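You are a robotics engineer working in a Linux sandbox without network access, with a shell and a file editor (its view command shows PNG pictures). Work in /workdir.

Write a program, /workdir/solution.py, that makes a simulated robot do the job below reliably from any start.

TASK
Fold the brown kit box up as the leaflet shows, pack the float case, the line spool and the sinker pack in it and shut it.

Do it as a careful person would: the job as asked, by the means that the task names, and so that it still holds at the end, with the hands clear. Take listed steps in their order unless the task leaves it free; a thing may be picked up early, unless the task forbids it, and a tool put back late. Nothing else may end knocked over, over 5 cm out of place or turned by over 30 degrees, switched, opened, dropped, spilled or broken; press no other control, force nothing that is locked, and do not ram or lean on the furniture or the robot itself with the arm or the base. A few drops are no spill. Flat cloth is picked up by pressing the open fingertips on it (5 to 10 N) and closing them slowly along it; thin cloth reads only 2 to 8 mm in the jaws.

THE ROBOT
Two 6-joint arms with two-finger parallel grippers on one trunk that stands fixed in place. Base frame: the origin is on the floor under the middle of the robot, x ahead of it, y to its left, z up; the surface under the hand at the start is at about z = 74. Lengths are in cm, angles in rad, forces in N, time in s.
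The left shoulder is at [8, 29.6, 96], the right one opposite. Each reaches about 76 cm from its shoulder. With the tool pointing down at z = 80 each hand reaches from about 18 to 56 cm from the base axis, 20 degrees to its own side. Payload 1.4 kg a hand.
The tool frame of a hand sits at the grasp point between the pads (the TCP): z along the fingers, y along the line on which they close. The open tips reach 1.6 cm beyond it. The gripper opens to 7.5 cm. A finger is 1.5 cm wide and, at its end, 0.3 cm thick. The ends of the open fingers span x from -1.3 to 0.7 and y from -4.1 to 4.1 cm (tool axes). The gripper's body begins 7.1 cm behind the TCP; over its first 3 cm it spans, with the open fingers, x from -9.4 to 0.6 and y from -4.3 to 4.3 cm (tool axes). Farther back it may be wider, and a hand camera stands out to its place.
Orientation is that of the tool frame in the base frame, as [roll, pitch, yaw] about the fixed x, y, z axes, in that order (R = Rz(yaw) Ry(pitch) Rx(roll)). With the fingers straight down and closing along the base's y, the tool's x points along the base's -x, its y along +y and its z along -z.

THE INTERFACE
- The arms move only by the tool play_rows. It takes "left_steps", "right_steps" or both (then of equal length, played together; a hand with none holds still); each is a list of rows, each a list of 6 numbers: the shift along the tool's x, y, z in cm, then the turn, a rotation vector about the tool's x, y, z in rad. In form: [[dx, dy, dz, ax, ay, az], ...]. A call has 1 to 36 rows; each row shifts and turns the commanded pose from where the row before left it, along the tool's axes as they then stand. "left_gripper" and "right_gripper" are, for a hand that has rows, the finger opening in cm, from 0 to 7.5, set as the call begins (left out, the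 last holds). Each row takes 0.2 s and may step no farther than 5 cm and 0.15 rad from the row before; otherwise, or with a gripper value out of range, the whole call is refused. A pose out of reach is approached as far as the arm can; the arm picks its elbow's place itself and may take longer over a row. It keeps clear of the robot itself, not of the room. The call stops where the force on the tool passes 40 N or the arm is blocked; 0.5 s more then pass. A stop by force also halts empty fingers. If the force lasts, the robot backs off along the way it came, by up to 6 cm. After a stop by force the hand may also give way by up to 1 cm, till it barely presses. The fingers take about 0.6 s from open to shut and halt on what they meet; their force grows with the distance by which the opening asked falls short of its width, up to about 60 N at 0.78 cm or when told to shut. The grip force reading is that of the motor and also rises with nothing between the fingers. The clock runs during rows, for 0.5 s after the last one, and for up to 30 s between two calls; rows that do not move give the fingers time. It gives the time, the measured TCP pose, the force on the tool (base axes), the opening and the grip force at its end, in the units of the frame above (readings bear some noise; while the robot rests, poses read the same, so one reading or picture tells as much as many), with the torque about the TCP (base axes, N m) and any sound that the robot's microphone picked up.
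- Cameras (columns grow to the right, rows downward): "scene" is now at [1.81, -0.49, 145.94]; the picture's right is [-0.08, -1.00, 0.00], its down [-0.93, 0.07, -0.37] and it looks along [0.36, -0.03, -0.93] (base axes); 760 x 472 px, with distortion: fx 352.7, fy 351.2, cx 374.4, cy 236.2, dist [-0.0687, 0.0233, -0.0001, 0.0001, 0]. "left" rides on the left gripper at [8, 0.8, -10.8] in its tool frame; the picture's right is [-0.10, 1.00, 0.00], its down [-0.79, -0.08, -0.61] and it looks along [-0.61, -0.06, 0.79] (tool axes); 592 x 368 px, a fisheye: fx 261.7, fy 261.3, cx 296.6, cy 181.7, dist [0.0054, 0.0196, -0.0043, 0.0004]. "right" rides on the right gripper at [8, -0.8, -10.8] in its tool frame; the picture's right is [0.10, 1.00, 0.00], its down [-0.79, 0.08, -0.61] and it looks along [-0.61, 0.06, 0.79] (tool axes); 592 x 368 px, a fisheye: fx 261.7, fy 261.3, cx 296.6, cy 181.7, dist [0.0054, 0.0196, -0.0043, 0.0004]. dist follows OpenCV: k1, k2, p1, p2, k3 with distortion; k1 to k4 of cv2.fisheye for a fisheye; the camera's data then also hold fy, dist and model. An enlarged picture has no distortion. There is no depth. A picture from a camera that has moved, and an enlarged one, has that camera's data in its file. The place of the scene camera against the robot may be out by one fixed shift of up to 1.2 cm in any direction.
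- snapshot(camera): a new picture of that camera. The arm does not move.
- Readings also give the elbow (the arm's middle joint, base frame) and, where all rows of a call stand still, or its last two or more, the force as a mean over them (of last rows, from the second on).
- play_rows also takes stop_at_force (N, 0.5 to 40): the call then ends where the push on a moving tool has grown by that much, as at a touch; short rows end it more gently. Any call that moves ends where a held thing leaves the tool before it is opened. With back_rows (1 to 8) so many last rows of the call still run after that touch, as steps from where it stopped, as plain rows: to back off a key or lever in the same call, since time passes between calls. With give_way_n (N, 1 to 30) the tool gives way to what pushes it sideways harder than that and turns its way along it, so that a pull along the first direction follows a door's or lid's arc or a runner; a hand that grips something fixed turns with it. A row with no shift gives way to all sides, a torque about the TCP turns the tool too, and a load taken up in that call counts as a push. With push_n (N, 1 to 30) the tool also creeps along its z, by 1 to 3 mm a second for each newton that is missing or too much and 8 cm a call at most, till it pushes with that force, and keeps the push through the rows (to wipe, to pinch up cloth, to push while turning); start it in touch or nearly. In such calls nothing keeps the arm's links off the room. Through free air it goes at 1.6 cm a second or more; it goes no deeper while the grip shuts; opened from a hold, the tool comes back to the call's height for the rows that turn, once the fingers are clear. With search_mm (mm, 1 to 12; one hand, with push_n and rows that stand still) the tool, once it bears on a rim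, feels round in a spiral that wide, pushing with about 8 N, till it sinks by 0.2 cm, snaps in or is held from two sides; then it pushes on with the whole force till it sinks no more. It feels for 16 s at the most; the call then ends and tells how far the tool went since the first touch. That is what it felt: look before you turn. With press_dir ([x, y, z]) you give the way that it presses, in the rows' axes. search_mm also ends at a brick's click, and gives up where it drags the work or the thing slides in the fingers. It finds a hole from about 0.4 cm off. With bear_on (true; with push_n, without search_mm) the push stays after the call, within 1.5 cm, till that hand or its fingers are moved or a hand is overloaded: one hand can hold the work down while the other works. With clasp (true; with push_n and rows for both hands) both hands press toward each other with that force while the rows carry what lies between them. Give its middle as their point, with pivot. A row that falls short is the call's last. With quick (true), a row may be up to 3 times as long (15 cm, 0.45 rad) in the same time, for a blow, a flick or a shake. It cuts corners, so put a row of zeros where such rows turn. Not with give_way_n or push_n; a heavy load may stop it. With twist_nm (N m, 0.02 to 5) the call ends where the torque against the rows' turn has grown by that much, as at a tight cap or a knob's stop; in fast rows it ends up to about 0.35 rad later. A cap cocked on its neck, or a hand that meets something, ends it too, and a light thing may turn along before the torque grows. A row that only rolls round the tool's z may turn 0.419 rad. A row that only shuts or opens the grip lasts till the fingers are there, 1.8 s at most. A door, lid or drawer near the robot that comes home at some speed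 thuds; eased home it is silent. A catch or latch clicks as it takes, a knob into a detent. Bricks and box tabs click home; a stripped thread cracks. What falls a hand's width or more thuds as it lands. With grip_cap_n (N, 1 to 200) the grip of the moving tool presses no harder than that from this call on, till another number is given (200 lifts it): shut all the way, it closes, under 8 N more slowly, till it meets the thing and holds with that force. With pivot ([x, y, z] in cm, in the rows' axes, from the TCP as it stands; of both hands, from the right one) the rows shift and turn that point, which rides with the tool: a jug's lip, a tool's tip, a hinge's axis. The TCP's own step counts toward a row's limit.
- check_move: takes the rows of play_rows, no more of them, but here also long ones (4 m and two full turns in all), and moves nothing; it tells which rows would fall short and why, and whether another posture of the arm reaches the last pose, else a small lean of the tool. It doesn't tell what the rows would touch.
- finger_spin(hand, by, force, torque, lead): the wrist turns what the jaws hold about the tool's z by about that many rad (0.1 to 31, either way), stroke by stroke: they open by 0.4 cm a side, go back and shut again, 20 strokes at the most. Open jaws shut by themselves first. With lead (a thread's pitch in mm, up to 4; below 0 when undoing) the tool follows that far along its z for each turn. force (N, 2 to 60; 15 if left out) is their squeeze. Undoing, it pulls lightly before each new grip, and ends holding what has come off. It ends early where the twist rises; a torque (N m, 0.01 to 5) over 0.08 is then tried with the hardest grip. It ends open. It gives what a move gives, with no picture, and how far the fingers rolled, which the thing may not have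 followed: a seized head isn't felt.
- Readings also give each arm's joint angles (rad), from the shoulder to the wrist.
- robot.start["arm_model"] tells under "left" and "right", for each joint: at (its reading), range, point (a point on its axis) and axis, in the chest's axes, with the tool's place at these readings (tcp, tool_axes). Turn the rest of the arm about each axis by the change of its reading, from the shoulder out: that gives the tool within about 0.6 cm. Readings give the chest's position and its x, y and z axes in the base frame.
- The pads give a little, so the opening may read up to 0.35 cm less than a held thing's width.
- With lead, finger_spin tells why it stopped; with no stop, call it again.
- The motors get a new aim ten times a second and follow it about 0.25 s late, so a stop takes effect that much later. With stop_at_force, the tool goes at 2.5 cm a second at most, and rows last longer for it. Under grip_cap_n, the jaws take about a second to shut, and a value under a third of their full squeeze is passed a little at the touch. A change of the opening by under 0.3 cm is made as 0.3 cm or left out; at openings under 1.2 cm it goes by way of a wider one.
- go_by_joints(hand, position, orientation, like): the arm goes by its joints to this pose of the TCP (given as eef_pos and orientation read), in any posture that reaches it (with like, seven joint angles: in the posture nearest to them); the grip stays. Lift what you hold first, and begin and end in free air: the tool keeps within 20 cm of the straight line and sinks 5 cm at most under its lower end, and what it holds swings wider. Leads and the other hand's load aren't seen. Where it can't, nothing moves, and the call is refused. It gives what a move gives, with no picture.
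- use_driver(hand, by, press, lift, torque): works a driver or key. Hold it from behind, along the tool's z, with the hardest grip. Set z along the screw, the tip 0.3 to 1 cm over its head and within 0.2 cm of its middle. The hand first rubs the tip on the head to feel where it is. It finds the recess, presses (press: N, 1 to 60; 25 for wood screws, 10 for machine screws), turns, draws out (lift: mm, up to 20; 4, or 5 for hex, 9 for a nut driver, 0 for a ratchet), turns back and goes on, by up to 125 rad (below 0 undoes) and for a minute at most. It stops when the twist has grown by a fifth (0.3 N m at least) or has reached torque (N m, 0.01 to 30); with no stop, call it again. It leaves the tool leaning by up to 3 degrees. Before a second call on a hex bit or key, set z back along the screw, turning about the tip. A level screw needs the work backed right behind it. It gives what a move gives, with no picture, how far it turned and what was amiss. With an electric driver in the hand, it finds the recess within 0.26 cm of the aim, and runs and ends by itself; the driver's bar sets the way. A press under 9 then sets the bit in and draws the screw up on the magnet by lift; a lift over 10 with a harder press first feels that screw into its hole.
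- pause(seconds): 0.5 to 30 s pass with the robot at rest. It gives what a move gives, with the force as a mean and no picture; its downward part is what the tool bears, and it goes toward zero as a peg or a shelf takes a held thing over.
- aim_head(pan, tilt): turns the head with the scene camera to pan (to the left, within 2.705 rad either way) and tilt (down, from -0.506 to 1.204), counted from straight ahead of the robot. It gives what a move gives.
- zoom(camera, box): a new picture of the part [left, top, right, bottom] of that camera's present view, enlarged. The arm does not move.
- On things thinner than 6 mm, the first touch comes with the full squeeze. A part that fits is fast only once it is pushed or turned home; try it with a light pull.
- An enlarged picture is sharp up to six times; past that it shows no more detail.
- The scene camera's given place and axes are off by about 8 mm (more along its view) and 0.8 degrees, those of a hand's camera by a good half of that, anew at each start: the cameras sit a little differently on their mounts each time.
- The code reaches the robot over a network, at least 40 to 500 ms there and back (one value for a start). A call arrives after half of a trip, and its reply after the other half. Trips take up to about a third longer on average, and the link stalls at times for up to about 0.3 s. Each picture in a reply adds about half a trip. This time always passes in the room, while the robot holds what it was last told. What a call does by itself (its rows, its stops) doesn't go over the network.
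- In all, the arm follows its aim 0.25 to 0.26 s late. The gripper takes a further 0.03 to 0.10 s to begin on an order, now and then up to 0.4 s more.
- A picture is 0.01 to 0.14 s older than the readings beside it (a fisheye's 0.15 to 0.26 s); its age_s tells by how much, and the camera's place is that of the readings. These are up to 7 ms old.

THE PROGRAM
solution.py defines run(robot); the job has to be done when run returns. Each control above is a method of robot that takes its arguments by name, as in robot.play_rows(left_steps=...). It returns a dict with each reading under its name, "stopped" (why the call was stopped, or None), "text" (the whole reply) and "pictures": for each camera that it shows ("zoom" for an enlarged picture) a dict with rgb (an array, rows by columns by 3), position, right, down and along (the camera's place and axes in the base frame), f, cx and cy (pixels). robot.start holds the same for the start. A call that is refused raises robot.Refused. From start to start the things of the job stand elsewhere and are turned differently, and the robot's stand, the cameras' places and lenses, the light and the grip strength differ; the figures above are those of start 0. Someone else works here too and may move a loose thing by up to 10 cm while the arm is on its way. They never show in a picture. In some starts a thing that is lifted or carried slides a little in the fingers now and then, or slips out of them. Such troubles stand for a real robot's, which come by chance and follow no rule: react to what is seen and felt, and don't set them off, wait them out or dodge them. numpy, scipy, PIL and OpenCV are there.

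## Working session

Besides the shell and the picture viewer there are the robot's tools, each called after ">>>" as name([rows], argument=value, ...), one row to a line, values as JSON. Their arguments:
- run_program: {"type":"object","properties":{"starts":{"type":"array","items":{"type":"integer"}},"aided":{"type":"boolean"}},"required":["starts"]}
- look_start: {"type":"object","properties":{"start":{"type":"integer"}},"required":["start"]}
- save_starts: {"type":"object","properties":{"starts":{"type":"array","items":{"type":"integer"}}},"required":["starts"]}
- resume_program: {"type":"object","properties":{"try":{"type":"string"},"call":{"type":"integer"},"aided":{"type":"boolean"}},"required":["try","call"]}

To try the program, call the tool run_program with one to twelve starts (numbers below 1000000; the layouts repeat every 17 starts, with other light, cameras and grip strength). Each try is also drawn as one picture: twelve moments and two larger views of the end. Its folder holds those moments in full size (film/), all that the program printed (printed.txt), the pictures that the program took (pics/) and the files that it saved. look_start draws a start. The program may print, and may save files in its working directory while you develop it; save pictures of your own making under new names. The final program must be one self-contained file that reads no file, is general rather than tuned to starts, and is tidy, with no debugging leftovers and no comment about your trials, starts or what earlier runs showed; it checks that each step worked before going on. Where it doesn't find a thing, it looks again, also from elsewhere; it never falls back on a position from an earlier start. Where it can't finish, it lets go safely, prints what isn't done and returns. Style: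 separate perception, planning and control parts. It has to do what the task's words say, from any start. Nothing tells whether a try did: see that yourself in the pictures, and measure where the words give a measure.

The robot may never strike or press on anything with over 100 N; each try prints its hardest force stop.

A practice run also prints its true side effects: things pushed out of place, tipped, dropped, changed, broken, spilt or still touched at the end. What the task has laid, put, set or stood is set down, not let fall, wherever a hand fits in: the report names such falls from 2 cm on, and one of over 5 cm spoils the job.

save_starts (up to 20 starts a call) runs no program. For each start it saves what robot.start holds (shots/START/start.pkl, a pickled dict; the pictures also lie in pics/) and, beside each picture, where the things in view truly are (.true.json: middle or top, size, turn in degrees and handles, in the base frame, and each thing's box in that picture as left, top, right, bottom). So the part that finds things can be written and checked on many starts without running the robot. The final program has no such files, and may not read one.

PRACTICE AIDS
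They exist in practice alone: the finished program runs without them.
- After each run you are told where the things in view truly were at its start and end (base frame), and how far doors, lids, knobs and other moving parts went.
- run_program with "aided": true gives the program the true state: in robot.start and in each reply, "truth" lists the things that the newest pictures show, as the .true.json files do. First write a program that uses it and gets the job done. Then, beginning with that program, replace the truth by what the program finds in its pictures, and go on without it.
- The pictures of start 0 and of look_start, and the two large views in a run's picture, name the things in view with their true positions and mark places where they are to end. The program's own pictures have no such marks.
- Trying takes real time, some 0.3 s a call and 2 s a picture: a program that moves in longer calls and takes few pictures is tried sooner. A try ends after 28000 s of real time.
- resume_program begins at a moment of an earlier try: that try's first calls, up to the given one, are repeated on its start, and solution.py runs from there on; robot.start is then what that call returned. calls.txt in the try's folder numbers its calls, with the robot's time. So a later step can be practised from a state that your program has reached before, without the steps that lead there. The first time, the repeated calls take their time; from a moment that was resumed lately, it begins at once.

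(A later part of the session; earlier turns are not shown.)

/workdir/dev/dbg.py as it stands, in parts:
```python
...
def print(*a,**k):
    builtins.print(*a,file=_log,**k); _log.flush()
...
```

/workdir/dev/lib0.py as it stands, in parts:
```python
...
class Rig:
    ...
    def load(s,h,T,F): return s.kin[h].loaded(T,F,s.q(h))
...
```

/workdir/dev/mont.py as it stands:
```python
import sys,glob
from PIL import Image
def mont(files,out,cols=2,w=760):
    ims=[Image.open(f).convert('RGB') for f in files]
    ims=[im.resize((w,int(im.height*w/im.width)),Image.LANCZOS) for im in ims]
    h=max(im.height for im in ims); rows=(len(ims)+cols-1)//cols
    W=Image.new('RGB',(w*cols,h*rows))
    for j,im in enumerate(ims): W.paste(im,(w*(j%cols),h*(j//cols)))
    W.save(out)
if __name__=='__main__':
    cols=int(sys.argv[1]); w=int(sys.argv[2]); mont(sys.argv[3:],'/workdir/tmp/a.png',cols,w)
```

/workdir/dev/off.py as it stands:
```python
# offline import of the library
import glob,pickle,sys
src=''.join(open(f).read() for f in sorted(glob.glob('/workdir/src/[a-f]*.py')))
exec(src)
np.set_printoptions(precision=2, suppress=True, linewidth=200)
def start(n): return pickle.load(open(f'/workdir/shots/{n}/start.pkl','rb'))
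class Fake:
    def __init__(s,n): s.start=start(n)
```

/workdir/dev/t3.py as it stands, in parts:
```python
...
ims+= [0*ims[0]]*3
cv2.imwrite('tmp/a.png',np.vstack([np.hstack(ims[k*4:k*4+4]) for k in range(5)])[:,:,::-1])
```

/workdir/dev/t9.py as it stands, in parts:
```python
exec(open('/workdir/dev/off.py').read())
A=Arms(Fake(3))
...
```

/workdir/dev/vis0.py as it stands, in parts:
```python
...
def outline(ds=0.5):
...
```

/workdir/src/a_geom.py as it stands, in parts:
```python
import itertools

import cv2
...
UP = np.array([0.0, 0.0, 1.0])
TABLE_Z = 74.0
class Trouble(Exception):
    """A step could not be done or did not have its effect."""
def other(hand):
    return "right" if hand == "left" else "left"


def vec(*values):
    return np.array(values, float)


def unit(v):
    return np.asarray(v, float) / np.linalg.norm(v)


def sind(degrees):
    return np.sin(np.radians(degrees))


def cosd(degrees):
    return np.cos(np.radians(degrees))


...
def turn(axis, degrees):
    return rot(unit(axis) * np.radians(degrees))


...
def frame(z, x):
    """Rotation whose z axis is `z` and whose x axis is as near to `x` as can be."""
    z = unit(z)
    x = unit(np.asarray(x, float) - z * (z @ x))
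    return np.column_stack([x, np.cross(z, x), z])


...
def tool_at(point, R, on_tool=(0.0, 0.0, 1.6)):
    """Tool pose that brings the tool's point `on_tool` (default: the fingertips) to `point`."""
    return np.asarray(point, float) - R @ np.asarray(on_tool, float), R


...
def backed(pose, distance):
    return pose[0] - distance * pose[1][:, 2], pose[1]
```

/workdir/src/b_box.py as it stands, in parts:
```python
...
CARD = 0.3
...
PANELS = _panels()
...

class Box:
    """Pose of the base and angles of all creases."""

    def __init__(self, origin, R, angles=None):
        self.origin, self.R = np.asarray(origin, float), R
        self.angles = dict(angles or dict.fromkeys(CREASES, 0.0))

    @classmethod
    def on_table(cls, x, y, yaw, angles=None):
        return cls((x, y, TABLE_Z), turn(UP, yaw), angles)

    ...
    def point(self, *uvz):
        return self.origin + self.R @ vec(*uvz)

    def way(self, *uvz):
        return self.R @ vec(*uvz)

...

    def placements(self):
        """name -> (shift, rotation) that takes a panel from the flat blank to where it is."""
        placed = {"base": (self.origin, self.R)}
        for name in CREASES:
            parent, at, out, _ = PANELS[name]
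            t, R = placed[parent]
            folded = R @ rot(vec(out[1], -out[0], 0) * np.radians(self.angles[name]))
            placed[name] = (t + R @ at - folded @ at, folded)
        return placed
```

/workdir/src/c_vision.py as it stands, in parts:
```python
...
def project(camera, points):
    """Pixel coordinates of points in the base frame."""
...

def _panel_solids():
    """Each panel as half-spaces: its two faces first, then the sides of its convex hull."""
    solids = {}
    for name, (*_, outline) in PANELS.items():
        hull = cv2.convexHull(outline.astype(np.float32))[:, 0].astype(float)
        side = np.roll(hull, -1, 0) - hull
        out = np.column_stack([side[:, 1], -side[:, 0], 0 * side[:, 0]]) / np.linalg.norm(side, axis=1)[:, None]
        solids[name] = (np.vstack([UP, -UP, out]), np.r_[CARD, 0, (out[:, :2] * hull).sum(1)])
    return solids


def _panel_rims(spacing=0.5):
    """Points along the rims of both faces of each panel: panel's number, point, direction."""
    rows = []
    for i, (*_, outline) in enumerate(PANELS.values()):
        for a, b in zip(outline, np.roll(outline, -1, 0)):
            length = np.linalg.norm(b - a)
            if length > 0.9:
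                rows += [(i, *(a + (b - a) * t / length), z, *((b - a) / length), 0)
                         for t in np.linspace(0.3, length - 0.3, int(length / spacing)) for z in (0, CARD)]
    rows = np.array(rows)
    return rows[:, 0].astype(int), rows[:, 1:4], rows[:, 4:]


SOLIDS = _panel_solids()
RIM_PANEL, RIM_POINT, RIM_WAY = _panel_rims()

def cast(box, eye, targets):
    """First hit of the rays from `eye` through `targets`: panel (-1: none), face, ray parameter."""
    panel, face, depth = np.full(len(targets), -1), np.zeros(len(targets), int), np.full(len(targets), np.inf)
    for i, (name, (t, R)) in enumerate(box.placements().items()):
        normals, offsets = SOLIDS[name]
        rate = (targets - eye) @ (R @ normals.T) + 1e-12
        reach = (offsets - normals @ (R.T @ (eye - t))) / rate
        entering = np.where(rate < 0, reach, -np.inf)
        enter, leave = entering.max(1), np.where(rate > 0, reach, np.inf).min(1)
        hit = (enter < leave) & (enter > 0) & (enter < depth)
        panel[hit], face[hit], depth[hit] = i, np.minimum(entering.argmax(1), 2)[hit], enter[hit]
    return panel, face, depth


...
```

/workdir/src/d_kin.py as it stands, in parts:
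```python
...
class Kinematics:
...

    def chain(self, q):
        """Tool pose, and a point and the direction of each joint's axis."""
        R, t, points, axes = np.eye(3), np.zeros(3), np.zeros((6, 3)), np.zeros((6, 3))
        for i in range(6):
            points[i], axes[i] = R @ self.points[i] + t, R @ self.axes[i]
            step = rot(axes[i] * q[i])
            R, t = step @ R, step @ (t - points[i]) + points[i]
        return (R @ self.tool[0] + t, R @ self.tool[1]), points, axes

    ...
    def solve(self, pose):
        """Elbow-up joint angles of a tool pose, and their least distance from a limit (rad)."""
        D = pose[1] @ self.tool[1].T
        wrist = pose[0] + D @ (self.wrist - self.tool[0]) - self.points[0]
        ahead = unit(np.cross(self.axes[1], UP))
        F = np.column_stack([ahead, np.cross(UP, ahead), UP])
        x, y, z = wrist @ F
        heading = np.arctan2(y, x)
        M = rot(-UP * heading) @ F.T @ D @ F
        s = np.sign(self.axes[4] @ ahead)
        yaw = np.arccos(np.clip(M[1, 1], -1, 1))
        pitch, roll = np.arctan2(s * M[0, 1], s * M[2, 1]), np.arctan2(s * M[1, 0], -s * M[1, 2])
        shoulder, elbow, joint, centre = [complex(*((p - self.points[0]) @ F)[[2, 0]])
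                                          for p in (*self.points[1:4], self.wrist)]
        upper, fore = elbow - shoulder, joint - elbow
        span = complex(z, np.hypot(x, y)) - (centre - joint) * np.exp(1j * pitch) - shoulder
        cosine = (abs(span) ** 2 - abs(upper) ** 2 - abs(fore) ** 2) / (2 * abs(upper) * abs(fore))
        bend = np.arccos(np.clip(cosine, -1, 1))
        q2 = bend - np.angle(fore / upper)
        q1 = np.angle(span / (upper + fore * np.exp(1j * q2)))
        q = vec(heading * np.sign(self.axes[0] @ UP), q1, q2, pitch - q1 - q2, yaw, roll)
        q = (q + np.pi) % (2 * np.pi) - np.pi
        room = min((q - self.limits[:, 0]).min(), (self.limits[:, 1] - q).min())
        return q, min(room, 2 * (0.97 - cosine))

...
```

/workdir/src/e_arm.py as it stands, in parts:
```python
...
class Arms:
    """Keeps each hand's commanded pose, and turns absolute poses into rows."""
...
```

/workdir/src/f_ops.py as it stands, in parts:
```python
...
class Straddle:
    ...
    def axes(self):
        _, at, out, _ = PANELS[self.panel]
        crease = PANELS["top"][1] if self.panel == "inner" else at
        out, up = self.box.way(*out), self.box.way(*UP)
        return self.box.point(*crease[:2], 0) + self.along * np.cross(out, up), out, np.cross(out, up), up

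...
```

```bash
cd /workdir; cat dev/x2.py; wc -l runs/021_start3/log.txt; cut -c1-170 runs/021_start3/log.txt | head -40; cut -c1-110 runs/022_start3/log.txt | sed -n 3,16p
```

```text
def attempt(arms,hand,lean,facing,yaw=0,cap=15,rows=2,panel='side+'):
    way=Straddle(arms,truth.box,panel,hand,4*facing*-1*0,lean,facing)
    A, B, length, wide = way.ANCHOR, way.LIFTER, way.length, way.wide
    park(arms, other(hand))
    arms.travel(hand, way.pose(B, length + 0.7, 3.0, -6, wide), 5, grip=wide)
    b=fit_box(arms.robot.snapshot(camera=hand)['pictures'][hand],truth.box)[0]
    c=b.point(13.77,0,0); D=turn(UP,yaw); way.box=Box(c+D@(b.origin-c),D@b.R)
    arms.go(hand, way.pose(B, length + 0.8, 0.8, -6, wide))
    arms.go(hand, way.pose(B, length + 0.8, -0.3, -6, wide, 1, 5), rows=3)
    floor = way.measure(arms, B)[1]; o=truth.box.origin.copy()
    arms.go(hand, way.pose(B, length - 0.8, floor, -6, wide, 3, 5), rows=5)
    anchor, height = way.measure(arms, A)[0] + 0.4, floor + CARD
    out=f'{hand[0]} lean{lean} f{facing} yaw{yaw} cap{cap} rows{rows}: fl{floor:.1f} push{np.linalg.norm(truth.box.origin-o):.1f} '
    def standing(tilt, opening, down=22): return way.pose(A, anchor, height, tilt, opening, 0, down)
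    arms.go(hand, standing(-6, wide), rows=4)
    asked = wide
    for tilt in np.arange(-4, 3, 1.5):
        asked -= 0.3 * (arms.squeeze(hand) < 7)
        arms.go(hand, standing(tilt, arms.opening(hand)), rows=2, grip=asked, grip_cap_n=200)
        out+=f'({arms.opening(hand):.2f} {arms.squeeze(hand):.0f} c{arms.load_centre(hand)*facing:.0f} {truth.box.angles[panel]:.1f})'
        if arms.squeeze(hand) >= 7 and arms.load_centre(hand) * way.facing > 2.5: break
    w=arms.opening(hand)
    for i,t in enumerate(tilt+np.array([1.5,3,5,7,9])):
        arms.go(hand,standing(t,w),rows=rows,**(dict(grip=w-1,grip_cap_n=cap) if i==0 and cap else {}))
        out+=f' {truth.box.angles[panel]:.1f}/{arms.squeeze(hand):.0f}'
    print(out)
    arms.go(hand,standing(0,wide,5),rows=3,grip=wide,grip_cap_n=200)
    arms.go(hand,way.pose(B, length + 0.7, 3.0, -6, wide),rows=2)
def job(A):
    A.robot.quiet=True
    for h,f in (('left',1),('right',-1)):
        for k in (dict(lean=0),dict(lean=5),dict(lean=-5),dict(lean=0,cap=0),dict(lean=0,yaw=4),dict(lean=0,yaw=-4)):
            try: attempt(A,h,facing=f,**k)
            except Stopped as e: print(h,k,e)
13 runs/021_start3/log.txt
l lean0 f1 yaw0 cap15 rows2: fl-0.6 push0.2 (7.44 0 c-4 -0.0)(6.93 1 c4 0.0)(6.84 11 c4 1.5) 3.0/11 5.4/10 7.5/9 10.3/16 12.6/14
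l lean5 f1 yaw0 cap15 rows2: fl-0.6 push0.4 (7.41 0 c-3 -0.0)(6.90 0 c3 0.0)(6.78 11 c4 1.5) 3.2/10 5.1/9 7.9/16 10.2/15 0.0/0
l lean-5 f1 yaw0 cap15 rows2: fl-0.6 push0.3 (7.44 0 c-4 -0.0)(6.99 2 c2 0.1)(6.75 10 c4 2.0) 3.4/10 5.3/9 8.4/11 10.4/11 13.4/9
l lean0 f1 yaw0 cap0 rows2: fl-0.7 push0.0 (7.44 0 c-4 0.1)(6.93 0 c4 0.1)(6.75 5 c4 1.7)(6.60 14 c4 3.7) 5.2/14 7.6/13 10.0/12 12.7/11 15.4/11
l lean0 f1 yaw4 cap15 rows2: fl-0.6 push0.7 (7.44 0 c-4 -0.0)(6.96 0 c3 0.0)(6.81 9 c4 1.2) 3.0/9 5.0/15 8.0/14 9.9/14 12.9/12
l lean0 f1 yaw-4 cap15 rows2: fl-0.6 push0.0 (7.44 0 c-4 0.0)(6.93 0 c4 0.0)(6.72 6 c4 1.9)(6.54 12 c4 3.5) 5.7/11 7.7/10 10.0/10 12.5/10 0.0/0
r lean0 f-1 yaw0 cap15 rows2: fl-0.1 push0.4 (7.44 0 c2 0.0)(7.05 12 c3 0.3) 0.9/11 3.0/11 5.7/10 8.5/10 10.7/16
r lean5 f-1 yaw0 cap15 rows2: fl-0.2 push0.8 (7.44 0 c-1 0.2)(7.11 9 c3 0.3) 1.1/12 2.8/12 5.8/12 8.1/12 10.6/11
r lean-5 f-1 yaw0 cap15 rows2: fl-0.1 push0.9 (7.44 0 c1 0.5)(7.11 10 c4 0.9) 1.3/10 3.1/8 5.9/15 8.6/15 10.8/13
r lean0 f-1 yaw0 cap0 rows2: fl-0.2 push0.5 (7.29 5 c1 0.1)(7.11 12 c4 0.6) 0.9/13 3.4/13 5.6/12 8.5/11 11.2/9
r lean0 f-1 yaw4 cap15 rows2: fl-0.2 push0.5 (7.32 8 c1 0.1)(7.29 8 c4 0.5) 1.6/16 3.3/16 5.9/15 8.3/13 11.2/13
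r lean0 f-1 yaw-4 cap15 rows2: fl-0.2 push0.7 (7.35 9 c2 0.0)(7.35 8 c3 0.3) 0.5/17 2.4/15 5.1/15 7.5/14 10.2/13
END s+=1 B[47.6 -2.7]163
#2 5s r[10.7 3.3 3.8] F[1 -1 -0] w7.5/0 
  fit right [-0.0 -0.3 0.3] [0.5 -0.3 -4.4] 131
#4 6s r[11.0 2.8 1.7] F[0 -0 -0] w7.5/0 
#5 7s r[10.8 3.0 0.6] F[0 -0 -8] w7.5/0 c4.1 
#6 9s r[10.4 3.4 0.4] F[-3 -1 -4] w7.5/0 c4.4  B[42.8 -0.4]168
#7 10s r[11.1 3.2 0.0] F[6 -0 -22] w7.4/0 c3.7 
#8 11s r[11.0 3.2 0.0] F[3 0 -22] w7.4/0 c1.3 
#9 12s r[11.0 3.2 0.0] F[-1 -2 -21] w7.3/11 c-3.7 
#10 19s r[9.4 3.5 1.5] F[-3 -3 -21] w5.9/0 c-3.2  B[42.8 -0.4]169
#11 20s r[10.4 3.2 2.1] F[2 1 -15] w7.4/0 c-3.5 
#12 22s r[11.2 3.2 -0.1] F[5 1 -22] w7.4/0 c2.2  B[42.7 -0.4]169
#13 23s r[11.2 3.0 0.0] F[1 -0 -22] w7.2/5 c-1.7 
#14 24s r[11.2 3.0 0.0] F[1 -0 -22] w7.0/12 c-3.4 
#15 30s r[9.5 3.5 1.5] F[-4 -2 -22] w5.6/0 c-3.4  B[42.6 -0.3]169
```

```bash
cd /workdir; cat > dev/t10.py <<'EOF'
exec(open('/workdir/dev/off.py').read())
import json
ims=[]
for n in range(17):
    s=start(n); c=s['pictures']['scene']
    X,Y=np.meshgrid(np.arange(85,0,-1/3),np.arange(70,-70,-1/3),indexing='ij')
    uv=project(c,np.stack([X,Y,0*X+74],-1)).astype(np.float32)
    im=cv2.remap(c['rgb'],uv[...,0],uv[...,1],cv2.INTER_LINEAR)[...,::-1].copy()
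    px=lambda x,y:(int((70-y)*3),int((85-x)*3))
    b=Box.on_table(39,-1,180)
    for name,(t,R) in b.placements().items():
        o=PANELS[name][3]; P=t+np.c_[o,0*o[:,0]]@R.T
        cv2.polylines(im,[np.array([px(*p[:2]) for p in P])],True,(255,255,0),1)
    T={t['name']:t for f in glob.glob(f'shots/{n}/pics/*.true.json') for t in json.load(open(f))['things']}
    for k in ('float case','line spool','sinker pack'):
        if k in T: cv2.circle(im,px(*T[k]['centre'][:2]),4,(0,0,255),-1)
    cv2.putText(im,str(n),(5,20),0,0.7,(0,255,255),2)
    ims.append(im)
    print(n,{k[:5]:np.round(T[k]['centre'][:2]+[T[k]['yaw']]).astype(int).tolist() for k in ('float case','line spool','sinker pack','kit box leaflet') if k in T})
ims+= [ims[0]*0]*3
cv2.imwrite('tmp/a.png',np.vstack([np.hstack(ims[i:i+4]) for i in range(0,20,4)]))
print({k:(v if k!='rgb' else v.shape) for k,v in c.items()})
EOF
python3 dev/t10.py
```

```text
0 {'float': [36, 37, -15], 'line ': [49, 39, -88], 'sinke': [34, -32, -76]}
1 {'float': [48, 36, -22], 'line ': [61, 34, -76], 'sinke': [53, -33, -75]}
2 {'float': [35, 46, -11], 'line ': [54, 45, -86], 'sinke': [39, -23, -73]}
3 {'float': [44, 27, 6], 'line ': [58, 24, -103], 'sinke': [48, -41, -96]}
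4 {'float': [54, 31, -3], 'line ': [66, 33, -83], 'sinke': [55, -37, -61]}
5 {'float': [44, 26, 9], 'line ': [55, 28, -95], 'sinke': [43, -42, -85]}
6 {'float': [46, 36, 3], 'line ': [60, 37, -72], 'sinke': [48, -32, -73]}
7 {'float': [44, 32, -9], 'line ': [58, 31, -105], 'sinke': [48, -36, -89]}
8 {'float': [49, 36, 14], 'line ': [62, 39, -75], 'sinke': [52, -32, -78]}
9 {'float': [34, 40, -16], 'line ': [47, 43, -95], 'sinke': [35, -27, -73]}
10 {'float': [49, 28, -22], 'line ': [62, 27, -116], 'sinke': [50, -42, -63]}
11 {'float': [32, 30, 6], 'line ': [47, 31, -85], 'sinke': [34, -36, -75]}
12 {'float': [29, 26, -36], 'line ': [48, 24, -56], 'sinke': [34, -42, -78]}
13 {'float': [41, 37, -12], 'line ': [55, 35, -105], 'sinke': [47, -31, -85]}
14 {'float': [28, 47, -23], 'line ': [48, 47, -92], 'sinke': [36, -23, -106]}
15 {'float': [41, 35, -9], 'line ': [57, 37, -108], 'sinke': [45, -33, -81]}
16 {'float': [43, 42, 2], 'line ': [59, 42, -101], 'sinke': [43, -28, -82]}
{'position': array([  3.43,   1.82, 147.44]), 'right': array([ 0.22, -0.98,  0.  ]), 'down': array([-0.82, -0.19, -0.55]), 'along': array([ 0.53,  0.12, -0.84]), 'f': 391.6, 'cx': 374.4, 'cy': 236.2, 'fy': 389.9, 'dist': array([-0.07,  0.02, -0.  ,  0.  ,  0.  ]), 'model': 'radial', 'age_s': 0.039, 'rgb': (472, 760, 3)}
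```

View /workdir/tmp/a.png

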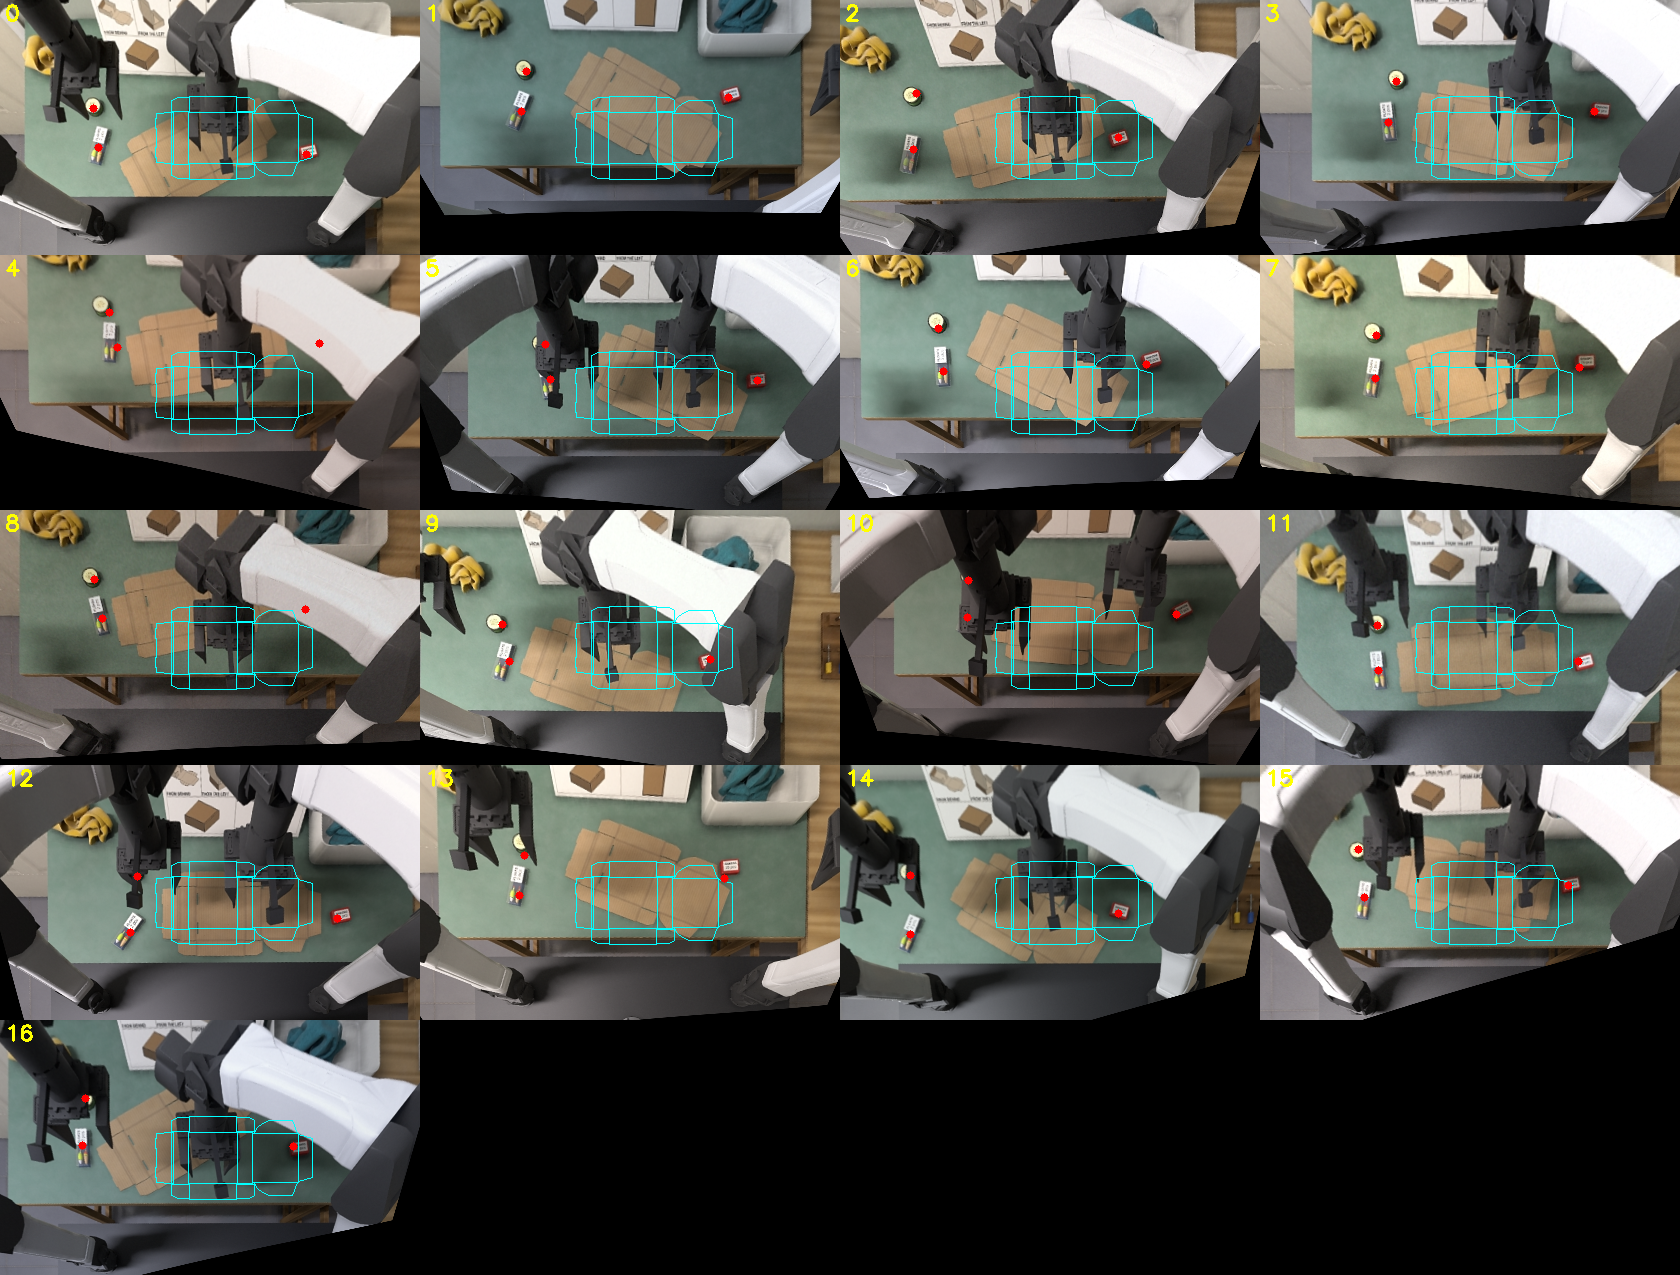

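```bash
cd /workdir; python3 dev/mont.py 2 760 runs/024_start3/film/0[3689]*.png; python3 - <<'EOF'
import pickle
s=pickle.load(open('/workdir/shots/1/start.pkl','rb'))
print([k for k in s])
EOF
```

```text
['stopped', 'text', 'clock', 'left_eef_pos', 'left_orientation', 'left_ft_force', 'left_moment', 'left_gripper_width', 'left_finger_force', 'left_joint angles', 'left_elbow', 'right_eef_pos', 'right_orientation', 'right_ft_force', 'right_moment', 'right_gripper_width', 'right_finger_force', 'right_joint angles', 'right_elbow', 'chest position', 'chest axes', 'head pan, tilt', 'pictures', 'arm_model']
```

View /workdir/tmp/a.png

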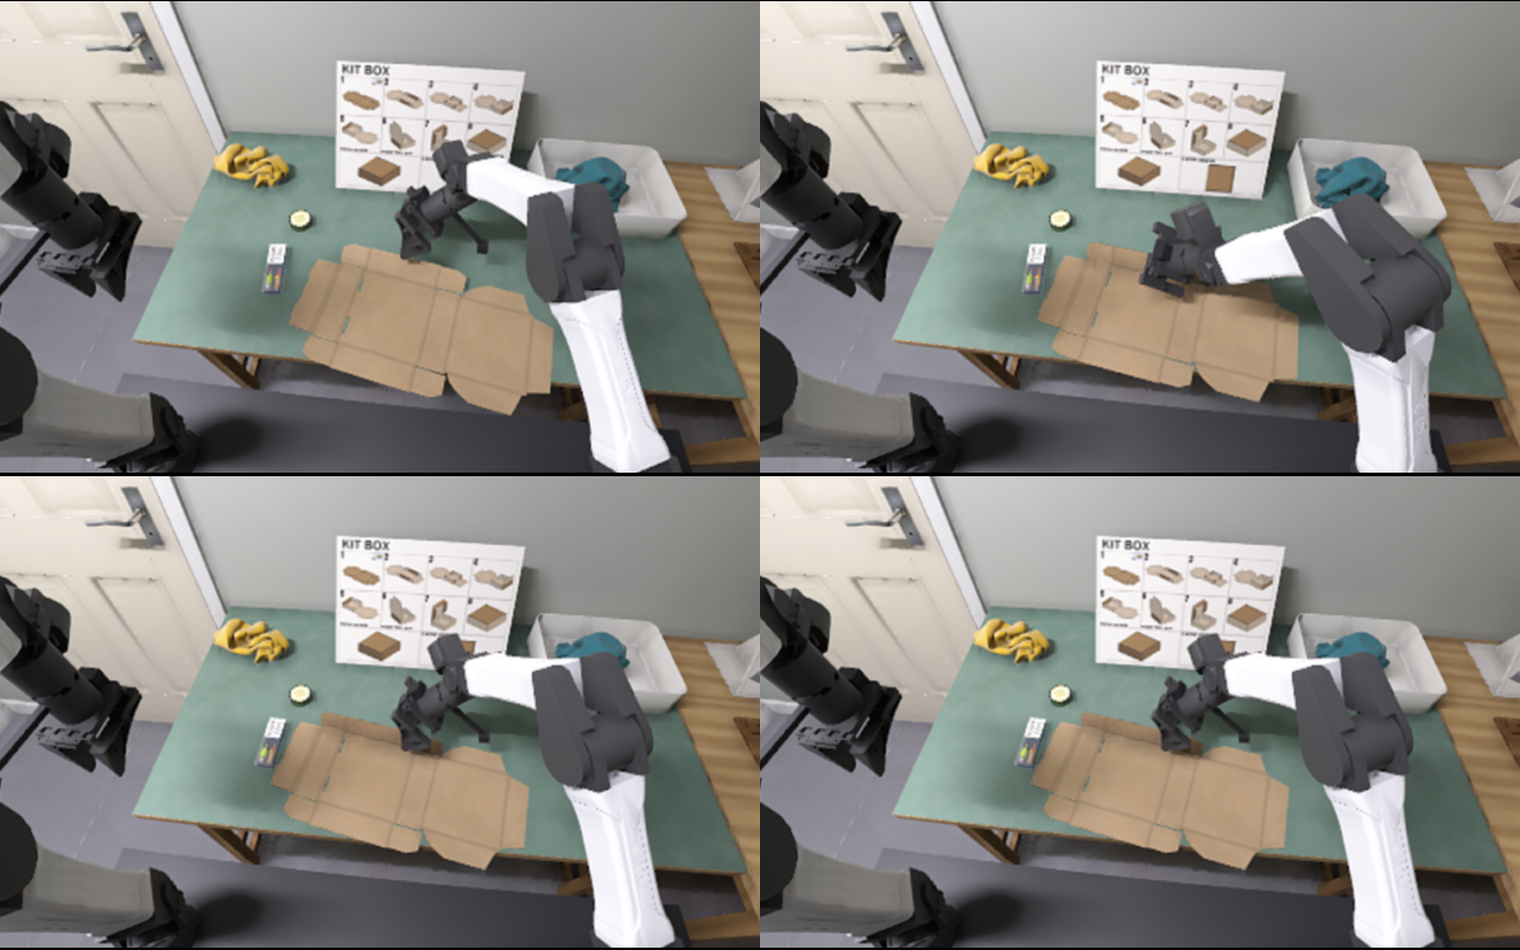

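```bash
cd /workdir; mkdir -p old; mv src/f_ops.py old/f_ops_straddle.py; python3 - <<'EOF'
s=open('src/b_box.py').read()
s=s.replace('''    def placements(self):
        """name -> (shift, rotation) that takes a panel from the flat blank to where it is."""
        placed = {"base": (self.origin, self.R)}
''','''    def folded(self, angles):
        return Box(self.origin, self.R, {**self.angles, **angles})

    def moved(self, by=(0, 0, 0), R=np.eye(3), about=None):
        about = self.origin if about is None else about
        return Box(about + R @ (self.origin - about) + by, R @ self.R, self.angles)

    def on_panel(self, panel, u, v, z=CARD / 2):
        shift, R = self.placements[panel]
        return shift + R @ vec(u, v, z)

    def corners(self):
        return np.vstack([shift + PANELS[name][3] @ R[:, :2].T for name, (shift, R) in self.placements.items()])

    @functools.cached_property
    def placements(self):
        """name -> (shift, rotation) that takes a panel from the flat blank to where it is."""
        placed = {"base": (self.origin, self.R)}
''')
s=s.replace('''

class Box:''','''

def _solid(outline):
    """A panel as half-spaces: its two faces first, then the sides of its convex hull."""
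    hull = cv2.convexHull(outline.astype(np.float32))[:, 0].astype(float)
    side = np.roll(hull, -1, 0) - hull
    out = np.column_stack([side[:, 1], -side[:, 0], 0 * side[:, 0]]) / np.linalg.norm(side, axis=1)[:, None]
    return np.vstack([UP, -UP, out]), np.r_[CARD, 0, (out[:, :2] * hull).sum(1)]


SOLIDS = {name: _solid(outline) for name, (*_, outline) in PANELS.items()}


class Box:''')
open('src/b_box.py','w').write(s)
s=open('src/c_vision.py').read()
a=s.index('def _panel_solids'); b=s.index('def _panel_rims')
s=s[:a]+s[b:]
s=s.replace('SOLIDS = _panel_solids()\n','').replace('box.placements()','box.placements')
open('src/c_vision.py','w').write(s)
s=open('src/a_geom.py').read()
s=s.replace('import itertools\n','import functools\nimport itertools\n')
s=s.replace('''def unit(v):''','''def cross(a, b):
    return vec(a[1] * b[2] - a[2] * b[1], a[2] * b[0] - a[0] * b[2], a[0] * b[1] - a[1] * b[0])


def unit(v):''').replace("np.column_stack([x, np.cross(z, x), z])","np.array([x, cross(z, x), z]).T")
open('src/a_geom.py','w').write(s)
s=open('src/d_kin.py').read()
s=s.replace('''        ahead = unit(np.cross(self.axes[1], UP))
        F = np.column_stack([ahead, np.cross(UP, ahead), UP])
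        x, y, z = wrist @ F''','''        F = self.plane
        x, y, z = wrist @ F''').replace("s = np.sign(self.axes[4] @ ahead)","s = np.sign(self.axes[4] @ F[:, 0])")
s=s.replace('''        shoulder, elbow, joint, centre = [complex(*((p - self.points[0]) @ F)[[2, 0]])
                                          for p in (*self.points[1:4], self.wrist)]
''','''        shoulder, elbow, joint, centre = self.in_plane
''')
s=s.replace('''
    def chain(self, q):''','''        ahead = unit(cross(self.axes[1], UP))
        self.plane = np.column_stack([ahead, cross(UP, ahead), UP])
        self.in_plane = [complex(*((p - self.points[0]) @ self.plane)[[2, 0]]) for p in (*self.points[1:4], self.wrist)]

    def chain(self, q):''')
open('src/d_kin.py','w').write(s)
EOF
cat > src/e_plan.py <<'EOF'

# ======================================================================================
# Planning: reach and clearance
# ======================================================================================

PLATE_X, PLATE_Z = 16.8, 87.5      # front edge and middle height of the plate that carries the arms
TABLE_DEPTH = 43.0                 # free depth of the table, up to the leaflet
FINGER = np.array([(x, 0, z) for x, z in ((0, 1.2), (0.2, -0.6), (-2.3, -0.6), (0.2, -2.4), (-2, -2.4), (-4.1, -2.4),
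                                          (0.2, -4.8), (-3, -4.8), (-6.5, -4.8))])
HAND = np.array([(x, y, z, 1.0) for x in (-8.4, -5.7, -3.1, -0.4) for y in (-3.3, 0, 3.3) for z in (-8.1, -10.5)]
                + [(8, 0, -10.8, 2.0), (5.5, 0, -12.5, 1.3), (2.5, 0, -12.5, 1.3), (-4.4, 0, -13, 3.5), (-4.4, 0, -16.6, 4.3)])
IMPOSSIBLE = 9.0


class Stance:
    """An arm with its tool at a pose, as a set of balls; the fingers come first."""

    def __init__(self, kinematics, pose, opening, touching=()):
        self.kinematics, self.pose, self.opening, self.touching = kinematics, pose, opening, touching
        self.joints, self.room = kinematics.solve(pose)

    @functools.cached_property
    def balls(self):
        shoulder, elbow, wrist = self.kinematics.chain(self.joints)[1][1:4]
        side = vec(0, self.opening / 2 + 0.2, 0)
        on_tool = np.vstack([FINGER + side, FINGER - side, HAND[:, :3]])
        centres = np.vstack([self.pose[0] + on_tool @ self.pose[1].T,
                             np.linspace(wrist, elbow, 6), np.linspace(elbow, shoulder, 5)[1:4]])
        return centres, np.r_[[0.4] * 2 * len(FINGER), HAND[:, 3], 4.8, 3.8, 3.8, 4.0, 5.0, 5.8, 4.5, 4.2, 4.2]


class Room:
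    """The table and what lies on it."""

    def __init__(self, edge, items):
        self.edge, self.items = edge, items

    def gap_to_items(self, points):
        return min([item.distance(points).min() for item in self.items.values()], default=np.inf)

    def strain(self, box, stance, beside=None):
        """How tight a stance is: 0 is easy, 1 is at a limit or in touch with something."""
        worst = 1 - stance.room / 0.2
        if worst >= 1:
            return worst
        centres, radii = stance.balls
        x, z = centres[:, 0], centres[:, 2]
        fingers, hand = 2 * len(FINGER), 2 * len(FINGER) + len(HAND)
        plate = np.hypot(np.maximum(x - PLATE_X, 0), np.maximum(abs(z - PLATE_Z) - 1.5, 0))
        gaps = np.minimum(plate, self.edge + TABLE_DEPTH + np.maximum(z - TABLE_Z, 0) / 5 - x)[:hand + 2]
        gaps[fingers:] = np.minimum(gaps, z[:hand + 2] - TABLE_Z)[fingers:]
        for item in self.items.values():
            if item.name not in stance.touching:
                gaps = np.minimum(gaps, item.distance(centres[:hand + 2]))
        for name, (shift, R) in box.placements.items():
            normals, offsets = SOLIDS[name]
            panel = (((centres[:hand + 2] - shift) @ R) @ normals.T - offsets).max(1)
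            panel[:fingers] += 9 if name in stance.touching else 1
            gaps = np.minimum(gaps, panel)
        worst = max(worst, 1 - (gaps - radii[:hand + 2]).min() / 2)
        if beside is not None:
            others, other_radii = beside.balls
            apart = np.linalg.norm(centres[:, None] - others, axis=2) - radii[:, None] - other_radii
            worst = max(worst, 1 - (apart.min() - 1) / 4)
        return max(worst, 0.0)

    def worst(self, moments):
        """The greatest strain of (box, stance[, the other arm's stance]) moments."""
        worst = 0.0
        for moment in moments:
            worst = max(worst, self.strain(*moment))
            if worst > 0.85:
                return IMPOSSIBLE
        return worst


def cheapest(options, rate, what=None):
    """The (cost, option) of least total, from (cost, option) pairs and a rating that adds to the cost."""
    best = (IMPOSSIBLE, None)
    for cost, option in sorted(options, key=lambda pair: pair[0]):
        if cost >= best[0]:
            break
        best = min(best, (cost + rate(option), option), key=lambda pair: pair[0])
    if what and best[1] is None:
        raise Trouble(f"no way to {what}")
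    return best


class Item:
    """A thing to pack, lying flat."""

    SIZES = {"float case": (12.5, 4.2, 1.8), "line spool": (5.4, 5.4, 1.7), "sinker pack": (5.8, 4.4, 1.8)}

    def __init__(self, name, x, y, yaw):
        self.name, self.size, self.yaw = name, vec(*self.SIZES[name]), yaw
        self.centre, self.R = vec(x, y, TABLE_Z + self.size[2] / 2), turn(UP, yaw)

    def distance(self, points):
        return np.linalg.norm(np.maximum(abs((points - self.centre) @ self.R) - self.size / 2, 0), axis=1)


# ======================================================================================
# Planning: grips on the box
# ======================================================================================

class Grip:
    """Jaws on the two faces of a panel.  They come over the free edge at `edge` (flat blank's u, v),
    which faces `outward`, lean by `lean` along that edge, and reach `depth` into the panel."""

    EDGES = {"side": (13.77, 0), "wing": (12.55, 22.5), "flap": (0, 33.0), "inne": (0, -18.93), "fron": (13.6, -11.3),
             "back": (13.6, 11.3)}

    def __init__(self, hand, panel, along, lean, facing, depth=2.3):
        self.hand, self.panel, self.along, self.lean, self.facing, self.depth = hand, panel, along, lean, facing, depth
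        side = {"+": 1, "-": -1}.get(panel[-1], 0)
        self.outward = vec(side, 0, 0) if side else PANELS[panel][2]
        sideways = cross(self.outward, UP)
        self.edge = vec(*self.EDGES[panel[:4]], CARD / 2) * (side or 1, 1, 1) + along * sideways
        self.R = frame(-self.outward * cosd(lean) - sideways * sind(lean), sideways * facing)

    def __repr__(self):
        return f"{self.hand} {self.panel} along {self.along} lean {self.lean} facing {self.facing}"

    def pose(self, box):
        shift, R = box.placements[self.panel]
        return tool_at(shift + R @ (self.edge - self.depth * self.outward), R @ self.R)

    def steep(self, box, by):
        """The pose with the open jaws round the edge, the hand standing `by` degrees steeper than the panel."""
        shift, R = box.placements[self.panel]
        Q = R @ turn(cross(self.outward, UP), by)
        return tool_at(shift + R @ self.edge + Q @ (UP * by / 35 - self.depth * self.outward), Q @ self.R)
EOF
mv src/e_arm.py src/f_arm.py
cat > dev/off.py <<'EOF'
# offline import of the library
import glob,pickle,sys,json,time
src=''.join(open(f).read() for f in sorted(glob.glob('/workdir/src/[a-z]_*.py')))
exec(src)
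np.set_printoptions(precision=2, suppress=True, linewidth=200)
def start(n): return pickle.load(open(f'/workdir/shots/{n}/start.pkl','rb'))
class Fake:
    def __init__(s,n): s.start=start(n)
def things(n): return {t['name']:t for f in glob.glob(f'/workdir/shots/{n}/pics/*.true.json') for t in json.load(open(f))['things']}
EOF
cat > dev/t11.py <<'EOF'
exec(open('/workdir/dev/off.py').read())
# table edge per start, from the rectified picture
for n in range(17):
    s=start(n); c=s['pictures']['scene']; T=things(n)
    X,Y=np.meshgrid(np.arange(5,50,.25),np.arange(-50,50,.5),indexing='ij')
    uv=project(c,np.stack([X,Y,0*X+74],-1)).astype(np.float32)
    im=cv2.remap(c['rgb'],uv[...,0],uv[...,1],cv2.INTER_LINEAR).astype(float)
    g=((im[...,1]-im[...,0])>0.04*im.sum(2))&(im[...,1]>im[...,2]-3)
    first=np.array([X[np.argmax(g[:,j]),0] for j in range(g.shape[1]) if g[:,j].any()])
    b=T['brown kit box']; B=Box.on_table(*b['centre'][:2],b['yaw'])
    print(n,np.percentile(first,[10,30]),'mid',B.point(0,7,0)[:2])
EOF
python3 dev/t11.py
```

```text
0 [20. 20.] mid [34.78  3.96]
1 [30.25 30.25] mid [47.8  -4.76]
2 [19.25 19.25] mid [41.61  8.04]
3 [25.25 25.25] mid [41.06 -7.17]
4 [37.5  38.12] mid [52.7  -0.81]
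5 [24.75 25.  ] mid [ 42.68 -13.69]
6 [31.25 31.25] mid [46.74  0.96]
7 [25.75 26.  ] mid [45.79 -2.29]
8 [31. 31.] mid [52.66  5.25]
9 [18.   18.25] mid [30.54  7.94]
10 [31.5  32.25] mid [46.89 -6.27]
11 [18.   18.25] mid [35.21 -1.87]
12 [19.5 19.5] mid [ 34.9 -10.6]
13 [28.25 28.25] mid [43.39 -5.44]
14 [18.75 19.  ] mid [33.59  7.1 ]
15 [25. 25.] mid [46.54 -1.23]
16 [24.25 24.5 ] mid [49.   12.04]
```

```bash
cd /workdir; cat > dev/t12.py <<'EOF'
exec(open('/workdir/dev/off.py').read())
EDGE=[18,30,19,25,36,25,30,25,31,17,31,18,19,28,18,25,24]
def setup(n):
    T=things(n); b=T['brown kit box']
    room=Room(EDGE[n],{k:Item(k,*T[k]['centre'][:2],T[k]['yaw']) for k in Item.SIZES})
    return Arms(Fake(n)),room,Box.on_table(*b['centre'][:2],b['yaw'])
def presented(box,side,roll):
    return box.moved(R=turn(box.way(0,-side,0),roll),about=box.point(-13.77*side,0,0))
def places(room,box):
    base=180*round(box.yaw/180)
    for x in np.arange(32,48,2.):
        for y in np.arange(-16,22,3.):
            for yaw in (-30,-15,0,15,30):
                b=Box.on_table(x,y,base+yaw,box.angles); c=b.corners()
                if x<room.edge+5 or c[:,0].max()>room.edge+TABLE_DEPTH-2: continue
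                ends=np.array([b.point(u,v,0.5) for u,v in ((0,-19),(8,-19),(-8,-19),(0,33),(6,33),(-6,33),(12,27),(-12,27),(12,19),(-12,19),(13,-13),(-13,-13))])
                if room.gap_to_items(ends)<2.5: continue
                yield b
if __name__=='__main__':
  for n in map(int,sys.argv[1:]):
    A,room,box=setup(n); t0=time.time()
    box=box.folded({'back':9,'lid':6})
    H='right' if box.way(0,1,0)[1]<0 else 'left'; W=other(H)
    S=lambda g,pose,w=0.3: Stance(A.kinematics[g.hand],pose,w,(g.panel,))
    grips=[(abs(l)/80+(45-st)/60+(p!='flap')*.3,(Grip(H,p,0,l,f),st)) for p in ('flap','wing+','wing-') for l in range(-45,46,15) for f in (1,-1) for st in (25,35,45)]
    c,(g,st)=cheapest(grips,lambda o: room.worst([(box,S(o[0],o[0].steep(box,o[1]),7.5)),(box,S(o[0],backed(o[0].steep(box,o[1]),4),7.5))]),'x')
    print(n,'handle',g,st,f'{c:.2f}',len(list(places(room,box))))
    held=box.folded({g.panel:st})
    for side in (1,-1):
        P='side'+'+-'[side<0]; res=[]
        for b in places(room,held):
            hs=S(g,g.pose(b))
            if room.strain(b,hs)>0.8: continue
            def rate(o):
                w,roll,stp=o; pb=presented(b,side,roll); hp=S(g,g.pose(pb))
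                def M():
                    yield pb,S(w,backed(w.steep(pb,stp),4),7.5),hp
                    for a in (140,roll+stp,100):
                        bb=b.folded({P:a}); yield bb,S(w,w.pose(bb)),hs
                    yield pb,hp
                    yield pb,S(w,w.steep(pb,stp),7.5),hp
                return room.worst(M())
            opts=[(abs(l)/100+roll/100+stp/100,(Grip(W,P,0,l,f),roll,stp)) for l in range(-45,46,15) for f in (1,-1) for roll,stp in ((15,35),(25,45),(30,50))]
            c,o=cheapest(opts,rate)
            if o: res.append((round(c,2),b.origin[:2],round(b.yaw%360),o))
        res.sort(key=lambda r:r[0]); print('  ',P,len(res),*res[:3],sep='\n      ')
    print(f'{time.time()-t0:.0f}s')
EOF
python3 dev/t12.py 3 4 14
```

```text
3 handle right flap along 0 lean 0 facing 1 45 0.00 199
  
      side+
      7
      (np.float64(1.35), array([36., 20.]), 180, (left side+ along 0 lean 0 facing -1, 25, 45))
      (np.float64(1.6), array([34.,  2.]), 165, (left side+ along 0 lean 30 facing -1, 25, 45))
      (np.float64(1.6), array([36.,  2.]), 165, (left side+ along 0 lean 30 facing -1, 25, 45))
  
      side-
      58
      (np.float64(0.8), array([32., 14.]), 210, (left side- along 0 lean 0 facing -1, 30, 50))
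      (0.8, array([32., 17.]), 210, (left side- along 0 lean 0 facing -1, 30, 50))
      (0.85, array([32.,  2.]), 210, (left side- along 0 lean -15 facing -1, 25, 45))
6s
4 handle right flap along 0 lean 15 facing 1 45 0.19 87
  
      side+
      0
  
      side-
      13
      (1.1, array([42.,  2.]), 195, (left side- along 0 lean -30 facing -1, 30, 50))
      (1.1, array([42.,  5.]), 195, (left side- along 0 lean -30 facing -1, 30, 50))
      (1.1, array([42.,  8.]), 195, (left side- along 0 lean -30 facing -1, 30, 50))
2s
14 handle right wing- along 0 lean 30 facing 1 45 0.68 208
  
      side+
      3
      (np.float64(1.61), array([34., 20.]), 150, (left side+ along 0 lean 15 facing -1, 25, 45))
      (np.float64(1.65), array([32., 17.]), 150, (left side+ along 0 lean 30 facing -1, 25, 45))
      (np.float64(1.77), array([32., 14.]), 150, (left side+ along 0 lean 30 facing -1, 25, 45))
  
      side-
      15
      (np.float64(1.05), array([32., 17.]), 165, (left side- along 0 lean -15 facing 1, 30, 50))
      (np.float64(1.08), array([32., 14.]), 165, (left side- along 0 lean -15 facing 1, 30, 50))
      (np.float64(1.08), array([32., 20.]), 165, (left side- along 0 lean -15 facing 1, 30, 50))
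2s
```

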